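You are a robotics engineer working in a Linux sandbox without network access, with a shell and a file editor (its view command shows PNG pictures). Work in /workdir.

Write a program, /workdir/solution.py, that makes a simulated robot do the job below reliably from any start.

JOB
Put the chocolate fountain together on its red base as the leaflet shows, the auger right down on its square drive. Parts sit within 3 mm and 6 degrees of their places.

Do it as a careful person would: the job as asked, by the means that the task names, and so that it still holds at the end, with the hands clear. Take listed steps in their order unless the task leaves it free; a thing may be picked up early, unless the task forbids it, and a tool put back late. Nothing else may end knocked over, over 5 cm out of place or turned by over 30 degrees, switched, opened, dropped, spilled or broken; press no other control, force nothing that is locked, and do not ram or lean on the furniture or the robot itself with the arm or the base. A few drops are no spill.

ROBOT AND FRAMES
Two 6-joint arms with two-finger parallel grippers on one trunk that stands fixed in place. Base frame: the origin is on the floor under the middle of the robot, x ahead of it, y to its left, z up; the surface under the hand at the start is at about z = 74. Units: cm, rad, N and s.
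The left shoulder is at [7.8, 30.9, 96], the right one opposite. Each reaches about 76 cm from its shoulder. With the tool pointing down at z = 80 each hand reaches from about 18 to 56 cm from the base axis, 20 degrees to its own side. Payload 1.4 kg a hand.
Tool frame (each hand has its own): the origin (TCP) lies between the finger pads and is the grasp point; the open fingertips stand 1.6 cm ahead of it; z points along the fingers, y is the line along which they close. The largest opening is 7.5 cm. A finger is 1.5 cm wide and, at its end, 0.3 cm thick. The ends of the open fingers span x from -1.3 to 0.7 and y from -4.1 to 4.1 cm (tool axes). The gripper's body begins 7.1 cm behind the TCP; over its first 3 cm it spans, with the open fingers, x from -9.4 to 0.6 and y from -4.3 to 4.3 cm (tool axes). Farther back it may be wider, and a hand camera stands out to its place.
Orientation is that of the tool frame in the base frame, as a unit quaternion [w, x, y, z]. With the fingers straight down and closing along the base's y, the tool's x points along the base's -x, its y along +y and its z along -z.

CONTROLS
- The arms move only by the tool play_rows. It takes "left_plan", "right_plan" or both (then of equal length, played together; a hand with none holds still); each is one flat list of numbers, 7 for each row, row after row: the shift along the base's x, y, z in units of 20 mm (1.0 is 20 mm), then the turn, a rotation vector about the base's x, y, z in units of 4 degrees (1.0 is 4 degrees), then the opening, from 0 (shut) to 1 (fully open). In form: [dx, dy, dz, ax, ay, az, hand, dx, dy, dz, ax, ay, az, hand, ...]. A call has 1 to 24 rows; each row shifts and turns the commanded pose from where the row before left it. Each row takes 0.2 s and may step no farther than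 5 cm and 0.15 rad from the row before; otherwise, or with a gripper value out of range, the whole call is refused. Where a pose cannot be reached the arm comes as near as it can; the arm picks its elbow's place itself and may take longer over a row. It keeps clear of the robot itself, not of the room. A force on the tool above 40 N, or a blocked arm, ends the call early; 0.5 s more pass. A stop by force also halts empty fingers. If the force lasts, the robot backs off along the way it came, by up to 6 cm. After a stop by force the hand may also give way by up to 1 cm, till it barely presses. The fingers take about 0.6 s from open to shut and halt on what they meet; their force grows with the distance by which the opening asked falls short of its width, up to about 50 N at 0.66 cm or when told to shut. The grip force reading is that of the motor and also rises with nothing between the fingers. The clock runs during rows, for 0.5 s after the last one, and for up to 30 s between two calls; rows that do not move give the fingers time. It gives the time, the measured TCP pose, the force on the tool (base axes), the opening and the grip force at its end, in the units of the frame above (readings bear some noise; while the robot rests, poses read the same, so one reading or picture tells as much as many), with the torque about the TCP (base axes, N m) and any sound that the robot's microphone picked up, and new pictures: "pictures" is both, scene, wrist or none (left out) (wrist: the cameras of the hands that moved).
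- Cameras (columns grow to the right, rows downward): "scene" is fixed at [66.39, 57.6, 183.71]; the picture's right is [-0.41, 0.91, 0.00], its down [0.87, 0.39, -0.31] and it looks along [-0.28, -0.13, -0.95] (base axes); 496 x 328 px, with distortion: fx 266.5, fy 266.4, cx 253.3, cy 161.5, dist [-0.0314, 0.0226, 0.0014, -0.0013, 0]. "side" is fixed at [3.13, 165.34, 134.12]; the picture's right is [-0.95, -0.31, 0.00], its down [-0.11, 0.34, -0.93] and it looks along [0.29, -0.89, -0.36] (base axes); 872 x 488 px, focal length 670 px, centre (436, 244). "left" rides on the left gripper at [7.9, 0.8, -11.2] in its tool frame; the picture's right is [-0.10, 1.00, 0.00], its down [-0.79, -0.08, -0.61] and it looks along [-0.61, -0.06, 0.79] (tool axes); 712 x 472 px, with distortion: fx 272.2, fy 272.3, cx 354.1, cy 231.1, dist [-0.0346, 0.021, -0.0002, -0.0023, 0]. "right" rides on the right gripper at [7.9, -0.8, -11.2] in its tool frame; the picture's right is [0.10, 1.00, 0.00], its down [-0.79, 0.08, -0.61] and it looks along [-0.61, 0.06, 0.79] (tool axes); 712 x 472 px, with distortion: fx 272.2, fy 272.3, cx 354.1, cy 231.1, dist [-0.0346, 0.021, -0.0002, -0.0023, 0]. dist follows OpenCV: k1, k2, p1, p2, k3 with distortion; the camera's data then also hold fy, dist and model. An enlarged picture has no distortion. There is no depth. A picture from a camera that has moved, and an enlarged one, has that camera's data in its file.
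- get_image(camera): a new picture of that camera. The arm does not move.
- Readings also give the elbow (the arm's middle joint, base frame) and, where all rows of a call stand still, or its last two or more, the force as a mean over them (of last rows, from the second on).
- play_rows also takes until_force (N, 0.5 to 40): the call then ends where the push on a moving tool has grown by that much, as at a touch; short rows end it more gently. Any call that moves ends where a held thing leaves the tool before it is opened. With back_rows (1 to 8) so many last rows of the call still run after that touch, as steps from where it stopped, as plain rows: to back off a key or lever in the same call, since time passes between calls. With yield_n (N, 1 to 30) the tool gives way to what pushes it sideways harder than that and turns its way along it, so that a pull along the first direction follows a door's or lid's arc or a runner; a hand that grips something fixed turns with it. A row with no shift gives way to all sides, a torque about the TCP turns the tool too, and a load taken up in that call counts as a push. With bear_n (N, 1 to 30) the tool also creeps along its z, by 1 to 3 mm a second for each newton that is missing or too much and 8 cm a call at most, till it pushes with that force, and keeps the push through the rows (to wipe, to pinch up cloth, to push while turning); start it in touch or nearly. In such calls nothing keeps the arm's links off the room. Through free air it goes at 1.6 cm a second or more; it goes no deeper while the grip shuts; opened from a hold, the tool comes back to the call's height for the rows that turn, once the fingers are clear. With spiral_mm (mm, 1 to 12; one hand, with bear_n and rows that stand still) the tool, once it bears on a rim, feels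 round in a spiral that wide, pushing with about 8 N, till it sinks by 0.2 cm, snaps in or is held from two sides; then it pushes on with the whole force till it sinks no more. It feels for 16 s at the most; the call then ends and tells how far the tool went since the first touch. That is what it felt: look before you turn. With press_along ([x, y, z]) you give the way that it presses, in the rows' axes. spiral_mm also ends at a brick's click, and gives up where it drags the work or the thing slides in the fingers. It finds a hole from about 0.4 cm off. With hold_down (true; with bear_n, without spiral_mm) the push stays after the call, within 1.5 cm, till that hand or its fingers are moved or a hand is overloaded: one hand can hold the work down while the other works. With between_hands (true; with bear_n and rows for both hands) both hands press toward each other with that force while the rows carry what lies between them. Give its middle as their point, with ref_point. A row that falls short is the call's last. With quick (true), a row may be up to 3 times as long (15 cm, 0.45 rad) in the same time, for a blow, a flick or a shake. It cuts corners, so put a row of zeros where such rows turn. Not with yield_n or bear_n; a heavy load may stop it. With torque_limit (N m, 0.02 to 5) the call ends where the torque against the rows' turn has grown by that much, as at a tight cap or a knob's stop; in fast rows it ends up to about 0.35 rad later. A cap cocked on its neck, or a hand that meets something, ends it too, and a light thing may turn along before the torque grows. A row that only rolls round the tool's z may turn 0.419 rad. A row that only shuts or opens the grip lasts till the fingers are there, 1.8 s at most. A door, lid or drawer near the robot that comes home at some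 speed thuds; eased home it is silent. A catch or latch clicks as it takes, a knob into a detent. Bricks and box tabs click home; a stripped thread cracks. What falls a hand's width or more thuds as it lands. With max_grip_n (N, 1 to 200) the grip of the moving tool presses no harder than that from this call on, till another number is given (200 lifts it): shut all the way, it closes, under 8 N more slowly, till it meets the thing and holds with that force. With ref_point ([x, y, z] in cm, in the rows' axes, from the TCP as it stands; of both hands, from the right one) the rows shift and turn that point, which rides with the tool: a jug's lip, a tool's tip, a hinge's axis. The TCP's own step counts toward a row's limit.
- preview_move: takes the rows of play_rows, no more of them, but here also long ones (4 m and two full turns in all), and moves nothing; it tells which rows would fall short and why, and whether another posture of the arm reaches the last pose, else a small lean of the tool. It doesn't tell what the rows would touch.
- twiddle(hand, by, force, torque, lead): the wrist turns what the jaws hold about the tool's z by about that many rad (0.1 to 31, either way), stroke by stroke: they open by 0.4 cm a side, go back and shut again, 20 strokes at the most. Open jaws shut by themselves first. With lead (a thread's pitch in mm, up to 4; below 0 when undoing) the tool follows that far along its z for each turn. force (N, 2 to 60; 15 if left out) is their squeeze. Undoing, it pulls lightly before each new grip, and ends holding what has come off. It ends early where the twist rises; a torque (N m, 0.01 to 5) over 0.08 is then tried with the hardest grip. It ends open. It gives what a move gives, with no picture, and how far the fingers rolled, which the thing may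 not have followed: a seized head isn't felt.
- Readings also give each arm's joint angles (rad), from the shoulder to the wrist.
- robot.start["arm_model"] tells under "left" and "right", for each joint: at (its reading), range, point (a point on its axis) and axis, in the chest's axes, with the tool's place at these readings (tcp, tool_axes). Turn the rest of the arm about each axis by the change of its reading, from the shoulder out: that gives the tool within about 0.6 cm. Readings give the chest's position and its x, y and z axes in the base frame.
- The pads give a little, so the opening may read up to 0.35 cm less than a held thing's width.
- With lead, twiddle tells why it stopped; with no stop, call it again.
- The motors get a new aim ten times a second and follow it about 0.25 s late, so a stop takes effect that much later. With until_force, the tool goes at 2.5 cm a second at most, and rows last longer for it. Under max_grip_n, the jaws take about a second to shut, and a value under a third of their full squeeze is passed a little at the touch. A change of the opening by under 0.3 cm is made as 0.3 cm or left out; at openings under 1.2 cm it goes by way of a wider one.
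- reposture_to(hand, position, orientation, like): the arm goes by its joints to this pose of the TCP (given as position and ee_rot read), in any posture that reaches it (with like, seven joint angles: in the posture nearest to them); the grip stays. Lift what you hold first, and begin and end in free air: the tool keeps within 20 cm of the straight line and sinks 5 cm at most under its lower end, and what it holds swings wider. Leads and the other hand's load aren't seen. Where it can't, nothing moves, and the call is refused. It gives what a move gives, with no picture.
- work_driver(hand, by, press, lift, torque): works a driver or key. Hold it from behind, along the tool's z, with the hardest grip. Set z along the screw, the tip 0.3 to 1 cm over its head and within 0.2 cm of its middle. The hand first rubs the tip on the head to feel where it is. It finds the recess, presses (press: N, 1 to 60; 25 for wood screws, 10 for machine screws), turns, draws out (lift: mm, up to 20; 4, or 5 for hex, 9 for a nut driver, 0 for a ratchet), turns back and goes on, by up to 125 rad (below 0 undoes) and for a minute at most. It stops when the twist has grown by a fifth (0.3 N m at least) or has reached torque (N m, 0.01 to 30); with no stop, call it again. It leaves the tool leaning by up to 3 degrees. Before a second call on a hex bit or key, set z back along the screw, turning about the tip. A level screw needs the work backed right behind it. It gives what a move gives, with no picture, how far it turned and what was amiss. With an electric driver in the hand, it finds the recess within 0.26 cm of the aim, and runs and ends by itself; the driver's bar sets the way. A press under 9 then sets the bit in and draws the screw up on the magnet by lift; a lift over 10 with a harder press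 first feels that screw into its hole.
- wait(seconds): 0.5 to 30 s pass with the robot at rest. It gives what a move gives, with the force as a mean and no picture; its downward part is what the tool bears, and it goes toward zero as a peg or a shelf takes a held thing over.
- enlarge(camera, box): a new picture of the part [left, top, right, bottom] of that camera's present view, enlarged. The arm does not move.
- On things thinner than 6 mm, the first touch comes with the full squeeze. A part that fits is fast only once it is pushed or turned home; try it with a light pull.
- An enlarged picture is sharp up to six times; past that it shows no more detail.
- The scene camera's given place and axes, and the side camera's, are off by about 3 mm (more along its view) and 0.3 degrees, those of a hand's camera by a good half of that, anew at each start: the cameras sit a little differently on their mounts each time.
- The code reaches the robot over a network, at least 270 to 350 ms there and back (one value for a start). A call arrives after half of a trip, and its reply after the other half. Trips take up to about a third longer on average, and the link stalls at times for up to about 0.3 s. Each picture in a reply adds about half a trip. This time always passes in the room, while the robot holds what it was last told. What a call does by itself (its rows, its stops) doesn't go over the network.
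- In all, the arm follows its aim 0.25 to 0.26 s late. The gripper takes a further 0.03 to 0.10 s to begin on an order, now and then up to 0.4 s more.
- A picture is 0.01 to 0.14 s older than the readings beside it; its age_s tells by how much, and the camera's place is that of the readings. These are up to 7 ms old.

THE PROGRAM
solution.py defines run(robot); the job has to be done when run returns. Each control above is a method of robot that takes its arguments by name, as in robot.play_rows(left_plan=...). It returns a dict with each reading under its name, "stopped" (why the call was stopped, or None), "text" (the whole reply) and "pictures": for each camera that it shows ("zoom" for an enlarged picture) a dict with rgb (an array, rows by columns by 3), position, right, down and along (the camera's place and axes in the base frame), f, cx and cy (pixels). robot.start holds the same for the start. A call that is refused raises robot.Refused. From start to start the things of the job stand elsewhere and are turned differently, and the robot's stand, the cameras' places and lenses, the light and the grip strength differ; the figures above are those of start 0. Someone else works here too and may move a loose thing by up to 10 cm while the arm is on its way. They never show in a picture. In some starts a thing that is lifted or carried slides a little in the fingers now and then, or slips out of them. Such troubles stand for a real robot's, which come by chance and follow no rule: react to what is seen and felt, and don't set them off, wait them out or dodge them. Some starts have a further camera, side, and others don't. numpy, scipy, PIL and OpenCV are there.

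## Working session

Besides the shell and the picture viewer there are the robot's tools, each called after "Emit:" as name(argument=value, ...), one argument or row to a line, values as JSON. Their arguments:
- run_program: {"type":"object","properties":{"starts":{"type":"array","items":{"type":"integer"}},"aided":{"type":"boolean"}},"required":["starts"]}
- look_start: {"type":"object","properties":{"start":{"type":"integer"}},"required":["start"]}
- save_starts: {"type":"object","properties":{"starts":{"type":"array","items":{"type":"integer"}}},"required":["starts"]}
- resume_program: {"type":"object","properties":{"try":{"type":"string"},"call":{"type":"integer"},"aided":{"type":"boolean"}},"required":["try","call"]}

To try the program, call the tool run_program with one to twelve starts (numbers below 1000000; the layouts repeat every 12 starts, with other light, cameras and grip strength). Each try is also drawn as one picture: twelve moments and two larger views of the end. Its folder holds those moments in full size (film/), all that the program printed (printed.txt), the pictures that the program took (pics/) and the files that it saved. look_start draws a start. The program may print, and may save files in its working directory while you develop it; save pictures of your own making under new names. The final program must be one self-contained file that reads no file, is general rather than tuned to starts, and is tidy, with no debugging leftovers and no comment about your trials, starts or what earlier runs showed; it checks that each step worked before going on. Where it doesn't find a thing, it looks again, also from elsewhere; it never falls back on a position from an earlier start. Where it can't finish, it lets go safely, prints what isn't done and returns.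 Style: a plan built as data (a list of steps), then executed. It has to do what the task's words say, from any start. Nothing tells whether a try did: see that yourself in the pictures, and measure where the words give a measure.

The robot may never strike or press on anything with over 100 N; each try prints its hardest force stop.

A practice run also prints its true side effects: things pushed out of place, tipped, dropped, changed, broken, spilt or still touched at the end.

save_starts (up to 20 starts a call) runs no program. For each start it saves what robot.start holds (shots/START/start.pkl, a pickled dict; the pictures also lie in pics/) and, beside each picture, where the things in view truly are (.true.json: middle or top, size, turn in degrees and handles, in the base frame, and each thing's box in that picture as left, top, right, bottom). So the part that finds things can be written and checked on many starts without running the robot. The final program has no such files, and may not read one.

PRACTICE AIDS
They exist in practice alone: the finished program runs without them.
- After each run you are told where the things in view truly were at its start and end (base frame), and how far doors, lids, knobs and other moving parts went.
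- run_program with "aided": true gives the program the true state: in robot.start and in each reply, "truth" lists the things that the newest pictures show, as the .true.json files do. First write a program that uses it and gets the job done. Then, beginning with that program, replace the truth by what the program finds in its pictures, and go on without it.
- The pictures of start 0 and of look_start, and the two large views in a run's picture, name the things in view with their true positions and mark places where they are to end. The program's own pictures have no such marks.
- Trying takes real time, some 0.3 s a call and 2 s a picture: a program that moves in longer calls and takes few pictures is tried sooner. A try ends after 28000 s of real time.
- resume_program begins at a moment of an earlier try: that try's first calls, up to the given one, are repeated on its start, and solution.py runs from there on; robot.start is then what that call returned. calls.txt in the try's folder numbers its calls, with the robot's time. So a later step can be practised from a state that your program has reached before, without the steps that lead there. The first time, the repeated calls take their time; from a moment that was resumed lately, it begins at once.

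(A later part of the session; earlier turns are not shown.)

```bash
cd /workdir; cat src/h_skills.py
```

```text
# ------------------------------------------------------------ getting about

def perch(arm, bearing):
    """A pose high up and close to the shoulder."""
    return pose(arm.chain.hub * [1, 1, 0] + [30 * np.cos(bearing), 30 * np.sin(bearing), 111],
                tool_axes(bearing, 35 * DEG))


def bearing_of(arm, point):
    return np.arctan2(*(point[:2] - arm.chain.hub[:2])[::-1])


def vantage(arm, point, poses, distance, aside=0, slant=17):
    """A free tool pose from which the hand's camera shows a point clear of the fingers."""
    sight, tools, costs = rot([0, -17 * DEG, 0]) @ UP, [], []
    for tilt, turn, far in product(range(-32, 73, 8), range(-45, 46, 15), (1, 1.2, 1.45, 1.8)):
        R = tool_axes(bearing_of(arm, point) + turn * DEG, tilt * DEG)
        tools.append(pose(point - R @ (far * distance * sight + arm.mount[:3, 3]), R))
        costs.append(0.05 * abs(abs(tilt - 17) - slant) + 0.01 * abs(tilt)
                     + 0.03 * abs(turn - aside) + 4 * (far - 1))
    tools = np.array(tools)
    costs = costs + strain(arm, tools)
    costs[room(arm, tools, arm.width, poses, load=arm.burden).min(0) < arm.margin + 0.5] = np.inf
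    if not np.isfinite(costs).any():
        raise Setback(f"the {arm.side} hand cannot look there")
    return tools[costs.argmin()]


class Hands:
    """The moves and looks that all the work is made of."""

    def __init__(self, robot):
        self.world = World(robot)
        self.arms, self.poses = self.world.arms, self.world.poses
        self.parked = {}

    def go(self, arm, goal):
        """Travel clear of the things, with the other arm out of the way."""
        for other in self.arms:
            if other is not arm and other not in self.parked:
                self.park(other)
        self.travel(arm, goal)

    def travel(self, arm, goal):
        self.parked.pop(arm, None)
        arm.follow(route(arm, goal, self.poses))

    def park(self, arm, bearing=95):
        """Swing an arm out to its own side."""
        if self.parked.get(arm) == bearing:
            return
        rest, start = perch(arm, np.sign(arm.chain.hub[1]) * bearing * DEG), arm.tool
        if self.world.ground:
            self.travel(arm, rest)
        else:
            high = perch(arm, bearing_of(arm, start[:3, 3]))
            arm.follow(np.vstack([arm.line(start, high, 3), arm.line(high, rest, 3.5)]))
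        self.parked[arm] = bearing

    def look(self, arm, wanted=None, least=0.7 * GOOD):
        """Look with a hand, and follow up things that are no longer where they were."""
        view, fits = self.world.look(arm)
        for name in [name for name in self.poses if name not in self.world.fountain[1:]]:
            group = self.world.group(name)
            seen, needed = [fits[each] for each in group if each in fits], wanted in group
            plain = sum(fit.count for fit in seen) > (25 if needed else 70) and name != "board"
            if plain and max(fit.merit for fit in seen) < (least if needed else 0.7 * GOOD):
                self.chase(name, view, needed)
        return view

    def chase(self, name, view, needed):
        """Seek a thing in a view, round the place where it should have been."""
        before = self.poses[name]
        fit = self.world.hunt(name, None, view, before[:3, 3], 11)
        if fit and (needed or fit.merit > GOOD + 0.1):
            self.world.adopt(name, fit)
            moved = np.linalg.norm(middle_of(name, fit.pose) - middle_of(name, before)) > 1
            if needed or moved and not any(arm.load for arm in self.arms):
                raise Setback(f"the {name} has been moved")
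        elif needed:
            raise Lost(name, before)

    def view_of(self, arm, name, distance, aside=0, slant=17):
        """Go and look at a thing with a hand."""
        middle = middle_of(name, self.poses[name])
        self.go(arm, vantage(arm, middle, self.poses, distance, aside, slant))
        return self.look(arm, name)

    def calibrate(self, arm, name):
        """Learn an arm's errors from some looks before it goes near anything."""
        if arm.margin > Arm.CLOSE:
            for aside in (-25, 25):
                self.view_of(arm, name, 36, aside)
            arm.margin = Arm.CLOSE

    def seek(self, swivels):
        """Seek the missing things: with the scene camera, the arms aside, then with the hands."""
        world = self.world
        for bearing in swivels:
            if world.missing:
                for arm in self.arms:
                    self.park(arm, bearing)
                world.survey("scene", world.scene_view(), askew=bearing != swivels[0])
        world.missing = [name for name in world.missing if name != "board"]
        for aside, arm in product((30, -30), self.arms):
            if world.missing and self.poses:
                last = self.poses.get(world.missing[0], next(iter(self.poses.values())))
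                with suppress(Setback):
                    self.go(arm, vantage(arm, last[:3, 3], self.poses, 45, aside))
                    world.survey(arm.side, world.look(arm)[0], askew=aside < 0)

    def find(self):
        """Make sure that it is known where everything is."""
        for swivels in (95, 135, 60), (110, 75):
            self.seek(swivels)
        if self.world.missing:
            raise Stuck("cannot find the " + ", ".join(self.world.missing))
        self.world.ground = self.world.ground or ground_of(self.poses)


# ------------------------------------------------------------ handling parts

class Job(Hands):
    """Taking parts, moving them about the table and fitting them."""

    def close_in(self, step, choice):
        """Bring the open fingers round a part, looking on the way."""
        arm, name = choice.arm, step.part
        for share in (0.35, 0, 0, 0):
            self.look(arm, name, 0.9 * GOOD)
            start, goal = arm.tool[:3, 3], self.poses[name] @ choice.grasp
            if strain(arm, goal[None], 0.15 if share else -0.15)[0] == np.inf:
                raise Setback(f"the {name} is out of reach for that grasp")
            if share:
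                arm.move(backed(goal, share), 1.5)
            else:
                arm.settle(goal, choice.grip.touch)
                if np.linalg.norm(arm.tool[:3, 3] - start) < 0.6:
                    break

    def take(self, step, choice):
        """Grip a part and lift it free."""
        arm, name, grip = choice.arm, step.part, choice.grip
        self.calibrate(arm, name)
        arm.open_to(gape(grip))
        entry = backed(self.poses[name] @ choice.grasp)
        try:
            self.go(arm, entry)
        except Setback:
            arm.shunned.append(entry)
            raise
        try:
            self.close_in(step, choice)
            T = self.poses[name]
            hold = inv(arm.tool) @ T
            arm.open_to(0)
            if abs(arm.width - grip.width + 0.15) > min(0.45, 0.55 * grip.width):
                raise Setback(f"the {name} is not between the fingers")
        except Setback:
            arm.shunned.append(entry)
            arm.open_to(gape(grip))
            arm.move(entry, 1.2)
            raise
        rise = rise_of(step, T, self.poses)
        arm.load, arm.grip = name, grip
        arm.hold = hold = shifted(hold, [0, -apply(hold, grip.point)[1], 0])
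        self.world.remove(name)
        arm.carry(shifted(arm.held, rise * UP), 0.8)
        self.look(arm)
        slid = np.linalg.norm(apply(arm.hold, grip.point) - apply(hold, grip.point))
        if slid > 0.8 and T[2, 3] < TABLE + 4 and not step.twists:
            self.lower(arm, T)
            raise Setback(f"the {name} has slid in the fingers")

    def let_go(self, arm):
        """Open the fingers and draw the hand away."""
        arm.relax()
        arm.load = None
        arm.open_to(gape(arm.grip))
        arm.move(backed(arm.tool), 1.2)

    def lower(self, arm, spot):
        """Let the held part down on the table, let go and see where it is."""
        name = arm.load
        arm.carry(shifted(spot, 0.6 * UP))
        arm.carry(shifted(spot, -0.3 * UP), 0.4, learn=False)
        self.world.put(name, pose([*arm.held[:2, 3], spot[2, 3]], spot[:3, :3]))
        self.let_go(arm)
        self.look(arm, name)

    def set_down(self, arm, spot):
        """Carry the held part to a pose on the table and leave it there."""
        cost, turn = best_turn(arm, STEPS[arm.load], spot, self.poses)
        if cost == np.inf:
            raise Setback(f"the {arm.load} cannot be put there as it is held")
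        self.go(arm, shifted(spot @ turn, 2.6 * UP) @ inv(arm.hold))
        self.look(arm)
        self.lower(arm, spot @ turn)

    def put_away(self, arm):
        """Set the held part down wherever the hand can."""
        spot = Prospect(self.arms, STEPS[arm.load], self.poses).refuge(arm, self.world.ground)
        if spot is None:
            raise Setback(f"there is no place to put the {arm.load} down")
        self.set_down(arm, spot)

    def release(self, arm):
        """Lower the held part onto whatever is under it, and let go."""
        start = arm.held
        with suppress(Setback):
            self.sink(arm, lambda height: shifted(start, (TABLE + height - start[2, 3]) * UP), 0)
        self.let_go(arm)

    def read_drive(self, arm):
        """Read from close by how the square drive is turned."""
        for aside in (0, 30, -30):
            if "drive" not in self.poses:
                top = self.poses["base"][:3, 3] + 9.5 * UP
                self.go(arm, vantage(arm, top, self.poses, 20, aside))
                view = self.look(arm, "base")
                T = pose(self.poses["base"][:3, 3] + 8.7 * UP)
                fit = self.world.read_turn(arm, view, "drive", T, TURNS[:9],
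                                           spread([0.12, 0.12, 0.05], 0.2))
                if fit.merit > 0.8 * GOOD:
                    self.world.fix("drive", pose(T[:3, 3], rot(yaw(fit.pose) * UP)))

    def read_twirl(self, arm, name):
        """Read from the side how a part is turned round its axis."""
        view = self.view_of(arm, name, 25, slant=45 if lean(self.poses[name]) < 0.5 else 17)
        T = self.poses[name]
        fit = self.world.read_turn(arm, view, name, T, TURNS[::3], spread(0.3, 0.2))
        if fit.merit > GOOD:
            self.world.put(name, pose([*fit.pose[:2, 3], T[2, 3]], fit.pose[:3, :3]),
                           looseness(name, T) / 9)

    def choose(self, step):
        choice = Prospect(self.arms, step, self.poses).direct(self.poses[step.part])
        if choice.cost == np.inf:
            raise Lost(step.part, self.poses[step.part], "cannot be taken as it seems to lie")
        return choice

    def fetch(self, step):
        """Take a part by a grasp that can put it in its place; gives the arm."""
        choice = self.choose(step)
        self.calibrate(choice.arm, "base")
        if step.twists:
            self.read_drive(choice.arm)
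            self.read_twirl(choice.arm, step.part)
            choice = self.choose(step)
        self.take(step, choice)
        return choice.arm

    def stand_off(self, arm, tool):
        """A pose short of another, from where the load does not hide what is under that one."""
        back = -unit(tool[:3, 2] * [1, 1, 0])
        tools = np.array([shifted(tool, far * back + high * UP)
                          for far in (10, 7, 4, 0) for high in (2, 5, 0)])
        fine = np.isfinite(strain(arm, tools)) & (
            room(arm, tools, arm.width, self.poses, load=arm.burden).min(0) > 1.4)
        return tools[fine.argmax()] if fine.any() else tool

    def seat(self, arm, step):
        """Bring the held part over the base, lower it through each narrow place and let go."""
        cost, turn = seating_turn(arm, step, self.poses)
        if cost == np.inf:
            raise Setback(f"the {step.part} cannot be put in its place as it is held")

        def place(height, twist=0):
            T = shifted(seat_of(step, self.poses), (height - step.seat) * UP)
            return T @ turn @ spun(twist * DEG)[0]

        above = step.gates[0][0] + 1.6
        self.go(arm, self.stand_off(arm, place(above) @ inv(arm.hold)))
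        self.look(arm, "base")
        self.go(arm, place(above) @ inv(arm.hold))
        try:
            for gate in step.gates:
                self.thread(arm, step, place, *gate)
        except Setback:
            if arm.load:  # Otherwise it has slipped, and may well have fallen into its place.
                arm.carry(shifted(arm.held, max((place(above) - arm.held)[2, 3], 0.1) * UP))
                raise
        self.world.fix(step.part, pose(place(step.seat)[:3, 3], rot(yaw(arm.held) * UP)))
        self.let_go(arm)
        self.inspect(arm, step)

    def sink(self, arm, place, height, stroke=1.3, learn=True):
        """Lower the held part in strokes; tells whether it got there without catching."""
        start = (arm.held - place(0))[2, 3]
        count = int(np.ceil(max(start - height, 0) / stroke))
        for aim in np.linspace(start, height, count + 1)[1:]:
            arm.carry(place(aim), learn=learn)
            if (arm.held - place(aim))[2, 3] > 0.45:
                return False
        return True

    def thread(self, arm, step, place, gate, leeway):
        """Pass a narrow place, and go home if it is the last.

        The joints run true only while they keep their direction, so the part glides down on its
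        aim, and goes back up for a fresh run if it is off the axis or catches.
        """
        last = gate == step.gates[-1][0]
        for attempt in range(14):
            twists = step.twists or (0,)
            aimed = partial(place, twist=twists[attempt % len(twists)])
            self.sink(arm, aimed, gate + 1.6)
            self.look(arm, "base")
            for height in (1.1, 0.7, 0.35) if last else (0.7,):
                arm.carry(aimed(gate + height))
            if np.hypot(*(arm.held - aimed(0))[:2, 3]) < leeway * (1.1 + 0.15 * attempt):
                arm.carry(aimed(gate - 0.6), learn=False)
                if last:
                    self.look(arm)
                through = (arm.held - aimed(gate))[2, 3] < -0.25
                if through and (not last or self.home(arm, step, aimed)):
                    return
            arm.carry(aimed(gate + 1.9))
        raise Setback(f"the {step.part} does not go down")

    def home(self, arm, step, place):
        """Press the held part lightly to its seat; tells whether it is there."""
        self.sink(arm, place, step.seat + 0.2, learn=False)
        for press in (0.2, 0.5):
            arm.carry(place(step.seat - press), learn=False)
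            self.look(arm)
            if (arm.held - place(step.seat))[2, 3] < 0.2 and lean(arm.held) < 4 * DEG:
                return True
        return False

    def inspect(self, arm, step):
        """Check with the fingers clear that a part sits in its place."""
        name, view = step.part, self.look(arm)
        T, others = self.poses[name], self.world.others(name)
        for rise in (0, *(gate - step.seat for gate, _ in step.gates)):
            doubt = spread([0.12, 0.12, 0.6], [3, 3, 0]) * (4 if rise else 1) + twirl(name, T)
            fit = Fit(view, [(SHAPES[name], shifted(T, rise * UP))], doubt, others).search()
            if fit.count < 40 and not rise:
                return
            if fit.merit > (GOOD if rise else 0.8 * GOOD):
                break
        else:
            self.world.remove(name)
            raise Lost(name, T)
        if abs(fit.pose - T)[2, 3] > 0.35 or lean(fit.pose) > 5 * DEG:
            self.world.remove(name)
            self.world.put(name, fit.pose, spread(0.2, 1))
            raise Setback(f"the {name} does not sit in its place")
```

```bash
cd /workdir; cat src/z_run.py src/d_plan.py src/d_chain.py src/e_arm.py
```

```text
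# -------------------------------------------------------------- the whole job

def detours(job, steps):
    """The moves for parts that might not go straight to their places when their turn comes."""
    for step in steps:
        prospect, T = Prospect(job.arms, step, job.poses), job.poses[step.part]
        risk = prospect.worst(T)
        if risk > prospect.least + 6:
            choice, spot = prospect.detour(job.world.ground, due=step is steps[0])
            if choice.cost < HOPELESS and (prospect.direct(T).cost == np.inf
                                           or max(choice.cost, prospect.worst(spot)) < risk):
                yield step, choice, spot


def attempt(job, steps):
    """One go at the first of some steps, from whatever state the things are in."""
    step = steps[0]
    job.find()
    arm = next((arm for arm in job.arms if arm.load), None)
    if arm and (arm.load != step.part or seating_turn(arm, step, job.poses)[0] == np.inf
                or any(detours(job, steps[1:]))):
        job.put_away(arm)
    if not (arm and arm.load):
        for moved, choice, spot in detours(job, steps):
            job.take(moved, choice)
            job.set_down(choice.arm, spot)
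        arm = job.fetch(step)
    job.seat(arm, step)


def carry_out(job, steps):
    """Do the first of some steps, trying again after setbacks."""
    for arm in job.arms:
        arm.shunned.clear()
    for _ in range(12):
        try:
            return attempt(job, steps)
        except Setback as setback:
            print(f"{steps[0].part}: {setback}")
            if isinstance(setback, Lost):
                job.world.lose(setback.name, setback.last)
    raise Stuck("too many setbacks")


def clear_hands(job):
    """Put down whatever is still held, and swing the arms aside."""
    for arm in job.arms:
        for way in job.put_away, job.put_away, job.release:
            with suppress(Setback):
                if arm.load:
                    way(arm)
    for arm in job.arms * 2:
        with suppress(Setback):
            job.park(arm)


def run(robot):
    job, steps = Job(robot), list(PLAN)
    try:
        while steps:
            carry_out(job, steps)
            steps.pop(0)
    except (Stuck, robot.Refused) as reason:
        print(f"Not fitted: {', '.join(step.part for step in steps)} ({reason})")
    clear_hands(job)


# ---------------------------------------------------------------- the plan

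# A grip: a point of the part, the point between the fingers that goes there, the part's width
# at that point, the hand's tilts from the part's axis (the most favoured first) and its rolls.
Grip = namedtuple("Grip", "point touch width tilts rolls", defaults=[(0,)])
CORNER, PAD, TIP = (0.7, 0, 1.6), (-0.2, 0, 0.5), (0, 0, 1.1)

# A step: the part, what it goes on, the height of its foot over the base's when it is home and
# at the narrow places on the way down (with the leeway there), the grips for fitting it, spare
# grips that will do for moving it about the table and, for a square fit, the turns to try.
Step = namedtuple("Step", "part onto seat gates grips spares twists", defaults=[[], ()])

PLAN = [
    Step("bowl", "base", 7.0, [(10.0, 0.13)],
         [Grip(0.65 * UP, CORNER, 3.3, (38, 44, 30, 50, 20, 56))]),
    Step("auger", "bowl", 8.8, [(10.0, 0.12)],
         [Grip(14.9 * UP, PAD, 1.04, (32, 25, 40, 15, 48, 56, 5)),
          Grip(14.6 * UP, TIP, 1.04, (58, 66, 75))],
         [Grip(14.4 * UP, TIP, 1.04, (90, -90, 115, -115, -65)),
          *(Grip(z * UP, TIP, 2.2, (90, -90, 60, -60, 120, -120)) for z in (11, 7.5, 4))],
         twists=(0, 0, 0, 7, -7, 0, 15, -15, 23, -23, 31, -31, 39, -39)),
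    Step("tower", "bowl", 7.4, [(25.2, 0.35), (8.8, 0.13)],
         [Grip(10.6 * UP, PAD, 3.8, (45, 51, 38, 57, 65, 75))],
         [Grip(7.2 * UP, PAD, 4.3, (90, -90, 120, -120, -60))]),
    Step("large", "tower", 11.3, [(25.2, 0.4), (14.5, 0.1)],
         [Grip(2.25 * UP, CORNER, 5.1, (54, 58, 45, 30, 15))]),
    Step("middle", "tower", 14.45, [(25.2, 0.4), (17.55, 0.1)],
         [Grip(2.25 * UP, CORNER, 4.6, (45, 52, 38, 58, 25, 10))]),
    Step("small", "tower", 17.5, [(25.2, 0.4), (21.1, 0.1)],
         [Grip(2.25 * UP, CORNER, 4.1, (45, 52, 38, 56, 60, 25, 10))]),
    Step("crown", "tower", 21.7, [(25.2, 0.4), (22.8, 0.1)],
         [Grip(2.7 * UP, PAD, 5.4, (42, 48, 34, 54, 22, 10, 65))],
         [Grip((-2.1, 0, 1.95), (0, 0, 1.45), 0.65, (38, 44, 50, 55, 60, 65, 70), (90, -90)),
          Grip(0.6 * UP, TIP, 4.1, (-124, 130, -130, 90, -90))]),
]
STEPS = {step.part: step for step in PLAN}

# How parts lie on their sides: the height of the middle of the foot, and the tilt.
SIDE = {"auger": (1.2, 90), "tower": (2.83, 94.4), "crown": (2.0, 76.5)}
UPRIGHT = spun(0)


def lying(name, by):
    height, tilt = SIDE[name]
    return spun(np.arange(0, 360, by) * DEG) @ pose(height * UP, rot([0, tilt * DEG, 0]))


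def middle_of(name, T):
    return apply(T, SHAPES[name].height / 2 * UP)


# -------------------------------------------------------------- kinematics

JOINTS = [0, 1, 3, 4, 5, 6]


def turn_about(axis, angles):
    return Rotation.from_rotvec(np.multiply.outer(angles, np.eye(3)[axis])).as_matrix()


class Chain:
    """An arm's nominal geometry: a yaw, three pitches, a wrist yaw and a roll."""

    STRAIGHT = np.array([0, 0, np.pi / 2, 0, np.pi / 2, 0])

    def __init__(self, start, side):
        model = start["arm_model"][side]
        at, points, axes = (np.array(model[k], float)[JOINTS] for k in ("at", "point", "axis"))
        self.limits = np.array(model["range"], float)[JOINTS].T
        link = pose(start["chest position"], np.array(start["chest axes"]).T)
        for i in range(6):
            step = about(points[i], rot(unit(axes[i]) * (self.STRAIGHT[i] - at[i])))
            points[i], axes[i] = apply(link, points[i]), link[:3, :3] @ axes[i]
            link = link @ step
        tool = link @ pose(model["tcp"], np.array(model["tool_axes"]).T)
        wrist = np.array([points[4, 0], points[0, 1], points[5, 2]])
        self.signs = np.sign(axes[np.arange(6), [2, 1, 1, 1, 2, 0]])
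        self.hub = np.array([*points[0, :2], points[1, 2]])
        self.links = np.diff([self.hub, *points[1:4], wrist], axis=0) * [1, 0, 1]
        self.square = np.round(tool[:3, :3])
        self.grip = self.square.T @ (tool[:3, 3] - wrist)

    def frames(self, q):
        """Tool poses, and each joint's point and axis, for rows of joint angles."""
        a = (np.atleast_2d(q) - self.STRAIGHT) * self.signs
        R = turn_about(2, a[:, 0])
        points, axes = [np.tile(self.hub, (len(a), 1))], [R[:, :, 2]]
        for i, axis in zip((1, 2, 3, 4), (1, 1, 1, 2)):
            points.append(points[-1] + R @ self.links[i - 1])
            axes.append(R[:, :, axis])
            R = R @ turn_about(axis, a[:, i])
        points.append(points[-1])
        axes.append(R[:, :, 0])
        R = R @ turn_about(0, a[:, 5]) @ self.square
        T = np.tile(np.eye(4), (len(a), 1, 1))
        T[:, :3, :3], T[:, :3, 3] = R, points[-1] + R @ self.grip
        return T, np.stack(points, 1), np.stack(axes, 1) * self.signs[:, None]

    def forward(self, q):
        return self.frames(q)[0][0]

    def jacobian(self, q):
        T, points, axes = (part[0] for part in self.frames(q))
        return np.vstack([np.cross(axes, T[:3, 3] - points).T, axes.T])

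    def inverse(self, T):
        """Joint angles for rows of tool poses, and by how much the arm could stretch more."""
        T = np.reshape(T, (-1, 4, 4))
        wrist = T[:, :3, 3] - T[:, :3, :3] @ self.grip - self.hub
        swivel = np.arctan2(wrist[:, 1], wrist[:, 0])
        M = turn_about(2, -swivel) @ T[:, :3, :3] @ self.square.T
        pitch, side = np.arctan2(-M[:, 2, 0], M[:, 0, 0]), np.arcsin(np.clip(M[:, 1, 0], -1, 1))
        roll = np.arctan2(-M[:, 1, 2], M[:, 1, 1])
        shoulder, upper, fore, hand = self.links[:, 0] - 1j * self.links[:, 2]
        span = (np.hypot(wrist[:, 0], wrist[:, 1]) - 1j * wrist[:, 2]
                - shoulder - hand * np.exp(1j * pitch))
        cosine = (abs(span) ** 2 + abs(upper) ** 2 - abs(fore) ** 2) / (2 * abs(span) * abs(upper))
        lift = np.angle(span / upper) - np.arccos(np.clip(cosine, -1, 1))
        bend = np.angle((span - upper * np.exp(1j * lift)) / fore)
        a = wrap(np.c_[swivel, lift, bend - lift, pitch - bend, side, roll])
        return a * self.signs + self.STRAIGHT, abs(upper) + abs(fore) - abs(span)


def tool_axes(heading, tilt):
    """Fingers down, then tipped toward the heading; the camera sits on the other side."""
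    return rot(heading * UP) @ rot([0, -tilt, 0]) @ np.diag([-1.0, 1, -1])


# ------------------------------------------------------------------ one arm

# How far a hand's error drifts as the arm moves, and the least step of each joint (rad).
DRIFT = spread(0.08, 0.12)
LEAST_STEP = np.array([0.7, 1.5, 1.5, 2, 2, 4]) / 1000


class Stuck(Exception):
    """The job cannot be finished."""


class Setback(Exception):
    """A step did not work and has to be looked at again."""


class Lost(Setback):
    """A thing has to be sought afresh."""

    def __init__(self, name, last, why="is not where it was"):
        super().__init__(f"the {name} {why}")
        self.name, self.last = name, last


def gape(grip):
    """How far the fingers open for a grip."""
    return min(grip.width + 2.2, 3.3 * grip.width, Arm.WIDEST)


def hand_balls(width):
    """Balls (x, y, z, radius) that stand for a hand, in the tool's frame."""
    finger = [(0.38, 0.15, 1.28, 0.32), (-0.45, 0.15, 1.28, 0.32), (0.3, 0.3, 0.3, 0.4),
              (-0.9, 0.3, 0.3, 0.4), (0.1, 0.5, -1, 0.6), (-1.4, 0.5, -1, 0.6),
              (-0.1, 0.8, -2.5, 0.8), (-2.2, 0.8, -2.5, 0.8),
              *((x, 1.1, -4.3, 1.1) for x in (-0.4, -2.2, -4)),
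              *((x, 1.2, -6.5, 1.3) for x in (-0.6, -3, -5.5, -8))]
    return np.array([*((x, side * (width / 2 + y), z, r)
                       for x, y, z, r in finger for side in (-1, 1)),
                     *((x, y, -8.2, 1.15) for x in np.linspace(-8.4, -0.4, 7) for y in (-1, 1)),
                     *((x, y, -8.4, 1.5) for x in (-8, -4.4, -0.8) for y in (-3.2, 3.2)),
                     (-8, 0, -10.5, 2.2), (-4.4, 0, -10.8, 3.3), (-4.4, 0, -13.8, 3.2),
                     (0.5, 0, -12.2, 1.2), (3, 0, -12.2, 1.2), (5.5, 0, -12.2, 1.4),
                     (8.7, 0, -12.1, 1.75)])


class Arm:
    """One arm: its readings, what the pictures have shown of its errors, and its moves.

    The errors are a twist of its stand, each joint's zero and backlash, a twist of the hand
    and a further one that drifts as the arm moves.
    """

    STAND, ZERO, LASH, HAND, DRIFT = (slice(6 * i, 6 * i + 6) for i in range(5))
    ERRORS = 30
    WIDEST, CLOSE = 7.5, 2.0

    def __init__(self, robot, side):
        self.robot, self.side, self.chain = robot, side, Chain(robot.start, side)
        self.errors = np.zeros(self.ERRORS)
        self.errors[self.LASH] = np.array([0.1, 0.1, 0.03, 0.03, 0.06, 0.03]) * DEG
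        self.friction = np.array([4.0, 15, 13, 12, 11, 9]) / 1000
        self.sag, self.slack = np.zeros(6), np.zeros(6)
        self.q, self.width = self.reading(robot.start)
        self.aim, self.opening, self.travel = self.q, self.WIDEST, 0.0
        self.mount = inv(self.chain.forward(self.q)) @ camera_pose(robot.start["pictures"][side])
        self.load, self.hold, self.grip = None, None, None
        self.margin, self.shunned = 2 * self.CLOSE, []

    @property
    def held(self):
        """Where the held part is."""
        return self.tool @ self.hold

    def carry(self, T, pace=0.7, learn=True):
        """Bring the held part to a pose."""
        self.move(T @ inv(self.hold), pace, learn)

    @property
    def burden(self):
        return (BULK[self.load], self.hold) if self.load else None

    def reading(self, reply):
        """The joint angles, made finer with the tool's pose, and the fingers' gap."""
        w, *xyz = reply[self.side + "_ee_rot"]
        q = np.array(reply[self.side + "_joint angles"], float)[JOINTS]
        T, scale = self.chain.forward(q), np.array([1, 1, 1, 20, 20, 20])
        miss = np.r_[reply[self.side + "_position"] - T[:3, 3],
                     rotvec(Rotation.from_quat([*xyz, w]).as_matrix() @ T[:3, :3].T)] * scale
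        J = self.chain.jacobian(q) * scale[:, None]
        finer = q + np.linalg.solve(J.T @ J + 30 * np.eye(6), J.T @ miss)
        return finer, reply[self.side + "_width"]

    def first_doubt(self):
        """Covariance of the errors: turns of some degrees that shift the tool but little."""
        doubt = np.zeros((self.ERRORS, self.ERRORS))
        for part, block in ((self.STAND, spread(1.5, 1.5)),
                            (self.ZERO, np.eye(6) * (2.5 * DEG) ** 2),
                            (self.LASH, np.eye(6) * (0.06 * DEG) ** 2),
                            (self.HAND, spread(0.25, 0.4)), (self.DRIFT, DRIFT)):
            doubt[part, part] = block
        H = self.slopes(self.tool[:3, 3])[:3]
        return doubt - doubt @ H.T @ np.linalg.solve(H @ doubt @ H.T + 0.8 * np.eye(3), H @ doubt)

    def ends(self):
        return (twisted(self.errors[self.STAND], self.chain.hub),
                twisted(self.errors[self.HAND] + self.errors[self.DRIFT], np.zeros(3)))

    @property
    def angles(self):
        """The joint angles less the backlash."""
        return self.q - self.errors[self.LASH] * self.slack

    @property
    def tool(self):
        """Where the tool truly is."""
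        stand, hand = self.ends()
        return stand @ self.chain.forward(self.angles + self.errors[self.ZERO]) @ hand

    def slopes(self, pivot):
        """How the tool's true pose, as a twist about a pivot, changes with the errors."""
        tool = self.tool
        to_pivot = lever(tool[:3, 3], pivot)
        joints = to_pivot @ self.chain.jacobian(self.angles + self.errors[self.ZERO])
        hand = to_pivot @ np.kron(np.eye(2), tool[:3, :3])
        return np.hstack([lever(self.chain.hub, pivot), joints, -joints * self.slack, hand, hand])

    def solve(self, tools):
        """Joint angles for true tool poses, and how much farther the arm could stretch."""
        stand, hand = self.ends()
        q, stretch = self.chain.inverse(inv(stand) @ tools @ inv(hand))
        return q - self.errors[self.ZERO], stretch

    def balls(self, tools, width):
        """Centres and radii of the balls that stand for the hand and the arm at some poses."""
        hand = hand_balls(width)
        _, points, axes = self.chain.frames(self.solve(tools)[0] + self.errors[self.ZERO])
        elbow, pitch, wrist = points[:, 2], points[:, 3], points[:, 4]
        links = [wrist, wrist + 6.5 * axes[:, 4] * self.chain.signs[4],
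                 *(pitch + share * (elbow - pitch) for share in np.linspace(0, 1, 6))]
        centres = [apply_each(tools, hand[:, :3]), apply(self.ends()[0], np.stack(links, 1))]
        return np.concatenate(centres, 1), np.r_[hand[:, 3], np.full(len(links), 4.3)]

    def line(self, start, goal, pace, turn=0.1):
        """Tool poses from one to another, round the shoulder, slow at both ends."""
        hub, places, tilts = self.chain.hub, [], []
        for T in (start, goal):
            x, y, z = T[:3, 3] - hub
            bearing, heading = np.arctan2(y, x), np.arctan2(-T[0, 1], T[1, 1])
            places.append([bearing, np.hypot(x, y), z, bearing + wrap(heading - bearing)])
            tilts.append(rot(-heading * UP) @ T[:3, :3])
        first, change = np.array(places[0]), np.subtract(places[1], places[0])
        tip = rotvec(tilts[1] @ tilts[0].T)
        length = np.linalg.norm([change[0] * max(first[1], places[1][1]), *change[1:3]])
        angle = np.hypot(change[3], np.linalg.norm(tip))
        count = int(np.ceil(max(length / pace, angle / turn, 0.1)))
        steps = np.r_[0.4, 0.8, np.ones(count - 1), 0.7, 0.35] if count > 1 else np.ones(1)
        path = []
        for share in np.cumsum(steps) / steps.sum():
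            bearing, radius, z, heading = first + share * change
            path.append(pose(hub + [radius * np.cos(bearing), radius * np.sin(bearing), z],
                             rot(heading * UP) @ rot(share * tip) @ tilts[0]))

    def follow(self, path, learn=True):
        """Go through true tool poses, leading each joint by its friction and backlash."""
        at, aim, way, aims = self.angles, self.aim, np.zeros(6), []
        for target in np.clip(self.solve(path)[0], *self.chain.limits):
            moves = abs(target - at) > LEAST_STEP
            way, at = np.where(moves, np.sign(target - at), way), np.where(moves, target, at)
            lead = self.sag + way * (self.friction + self.errors[self.LASH])
            aim = np.where(moves, target + lead, aim)
            aims.append(aim)
        self.play(aims)
        if learn:
            short = np.clip(at - self.angles, -0.012, 0.012) * abs(way)
            self.sag = self.sag + 0.35 * short
            self.friction = np.clip(self.friction + 0.15 * short * way, 0.002, 0.03)

    def play(self, aims):
        """Send rows that command the joints to each aim in turn."""
        last, rows = self.chain.forward(self.aim), []
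        for T in self.chain.frames(np.array(aims))[0]:
            row = np.r_[(T - last)[:3, 3] / 2, rotvec(T[:3, :3] @ last[:3, :3].T) / (4 * DEG)]
            count = 1 + int(max(np.linalg.norm(row[:3]) / 2.4, np.linalg.norm(row[3:]) / 2.1))
            rows += [[*(row / count), self.opening / self.WIDEST]] * count
            last = T
        self.aim = aims[-1]
        for chunk in np.array_split(np.array(rows), 1 + (len(rows) - 1) // 24):
            self.heed(self.robot.play_rows(**{self.side + "_plan": chunk.ravel().tolist()}))

    def rest(self):
        """Wait till the arm has stopped swinging."""
        for _ in range(4):
            before = self.chain.forward(self.q)
            self.heed(self.robot.wait(seconds=0.5))
            if np.linalg.norm((self.chain.forward(self.q) - before)[:3, 3]) < 0.2:
                break

    def heed(self, reply):
        """Take in the readings, and react to a stop or to the loss of the held part."""
        q, self.width = self.reading(reply)
        self.slack = np.clip(self.slack + (q - self.q) / (0.12 * DEG), -1, 1)
        self.travel += float(np.linalg.norm(q - self.q))
        self.q = q
        if reply["stopped"]:
            self.aim = q
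        if self.load and ("left the tool" in str(reply["stopped"])
                          or self.width < max(self.grip.width - 0.9, 0.25 * self.grip.width)):
            dropped, self.load = self.load, None
            self.open_to(gape(self.grip))
            raise Lost(dropped, self.held)
        if reply["stopped"]:
            raise Setback(f"the {self.side} arm was {reply['stopped']}")

    def move(self, goal, pace, learn=True):
        self.follow(self.line(self.tool, goal, pace), learn)

    def settle(self, goal, point):
        """Move till a point of the tool is right where a goal pose has it."""
        for _ in range(4):
            miss = apply(goal, point) - apply(self.tool, point)
            askew = np.linalg.norm(rotvec(goal[:3, :3] @ self.tool[:3, :3].T))
            if np.hypot(*miss[:2]) < 0.18 and abs(miss[2]) < 0.13 and askew < 1.2 * DEG:
                return
            self.move(goal, 1.0)

    def relax(self):
        """Stop pushing on whatever the hand touches."""
        self.play([self.q + self.sag + np.clip(self.aim - self.q - self.sag, -0.5 * self.friction,
                                               0.5 * self.friction)])

    def open_to(self, width):
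        self.opening = float(width)
        self.play([self.aim] * 2)
```

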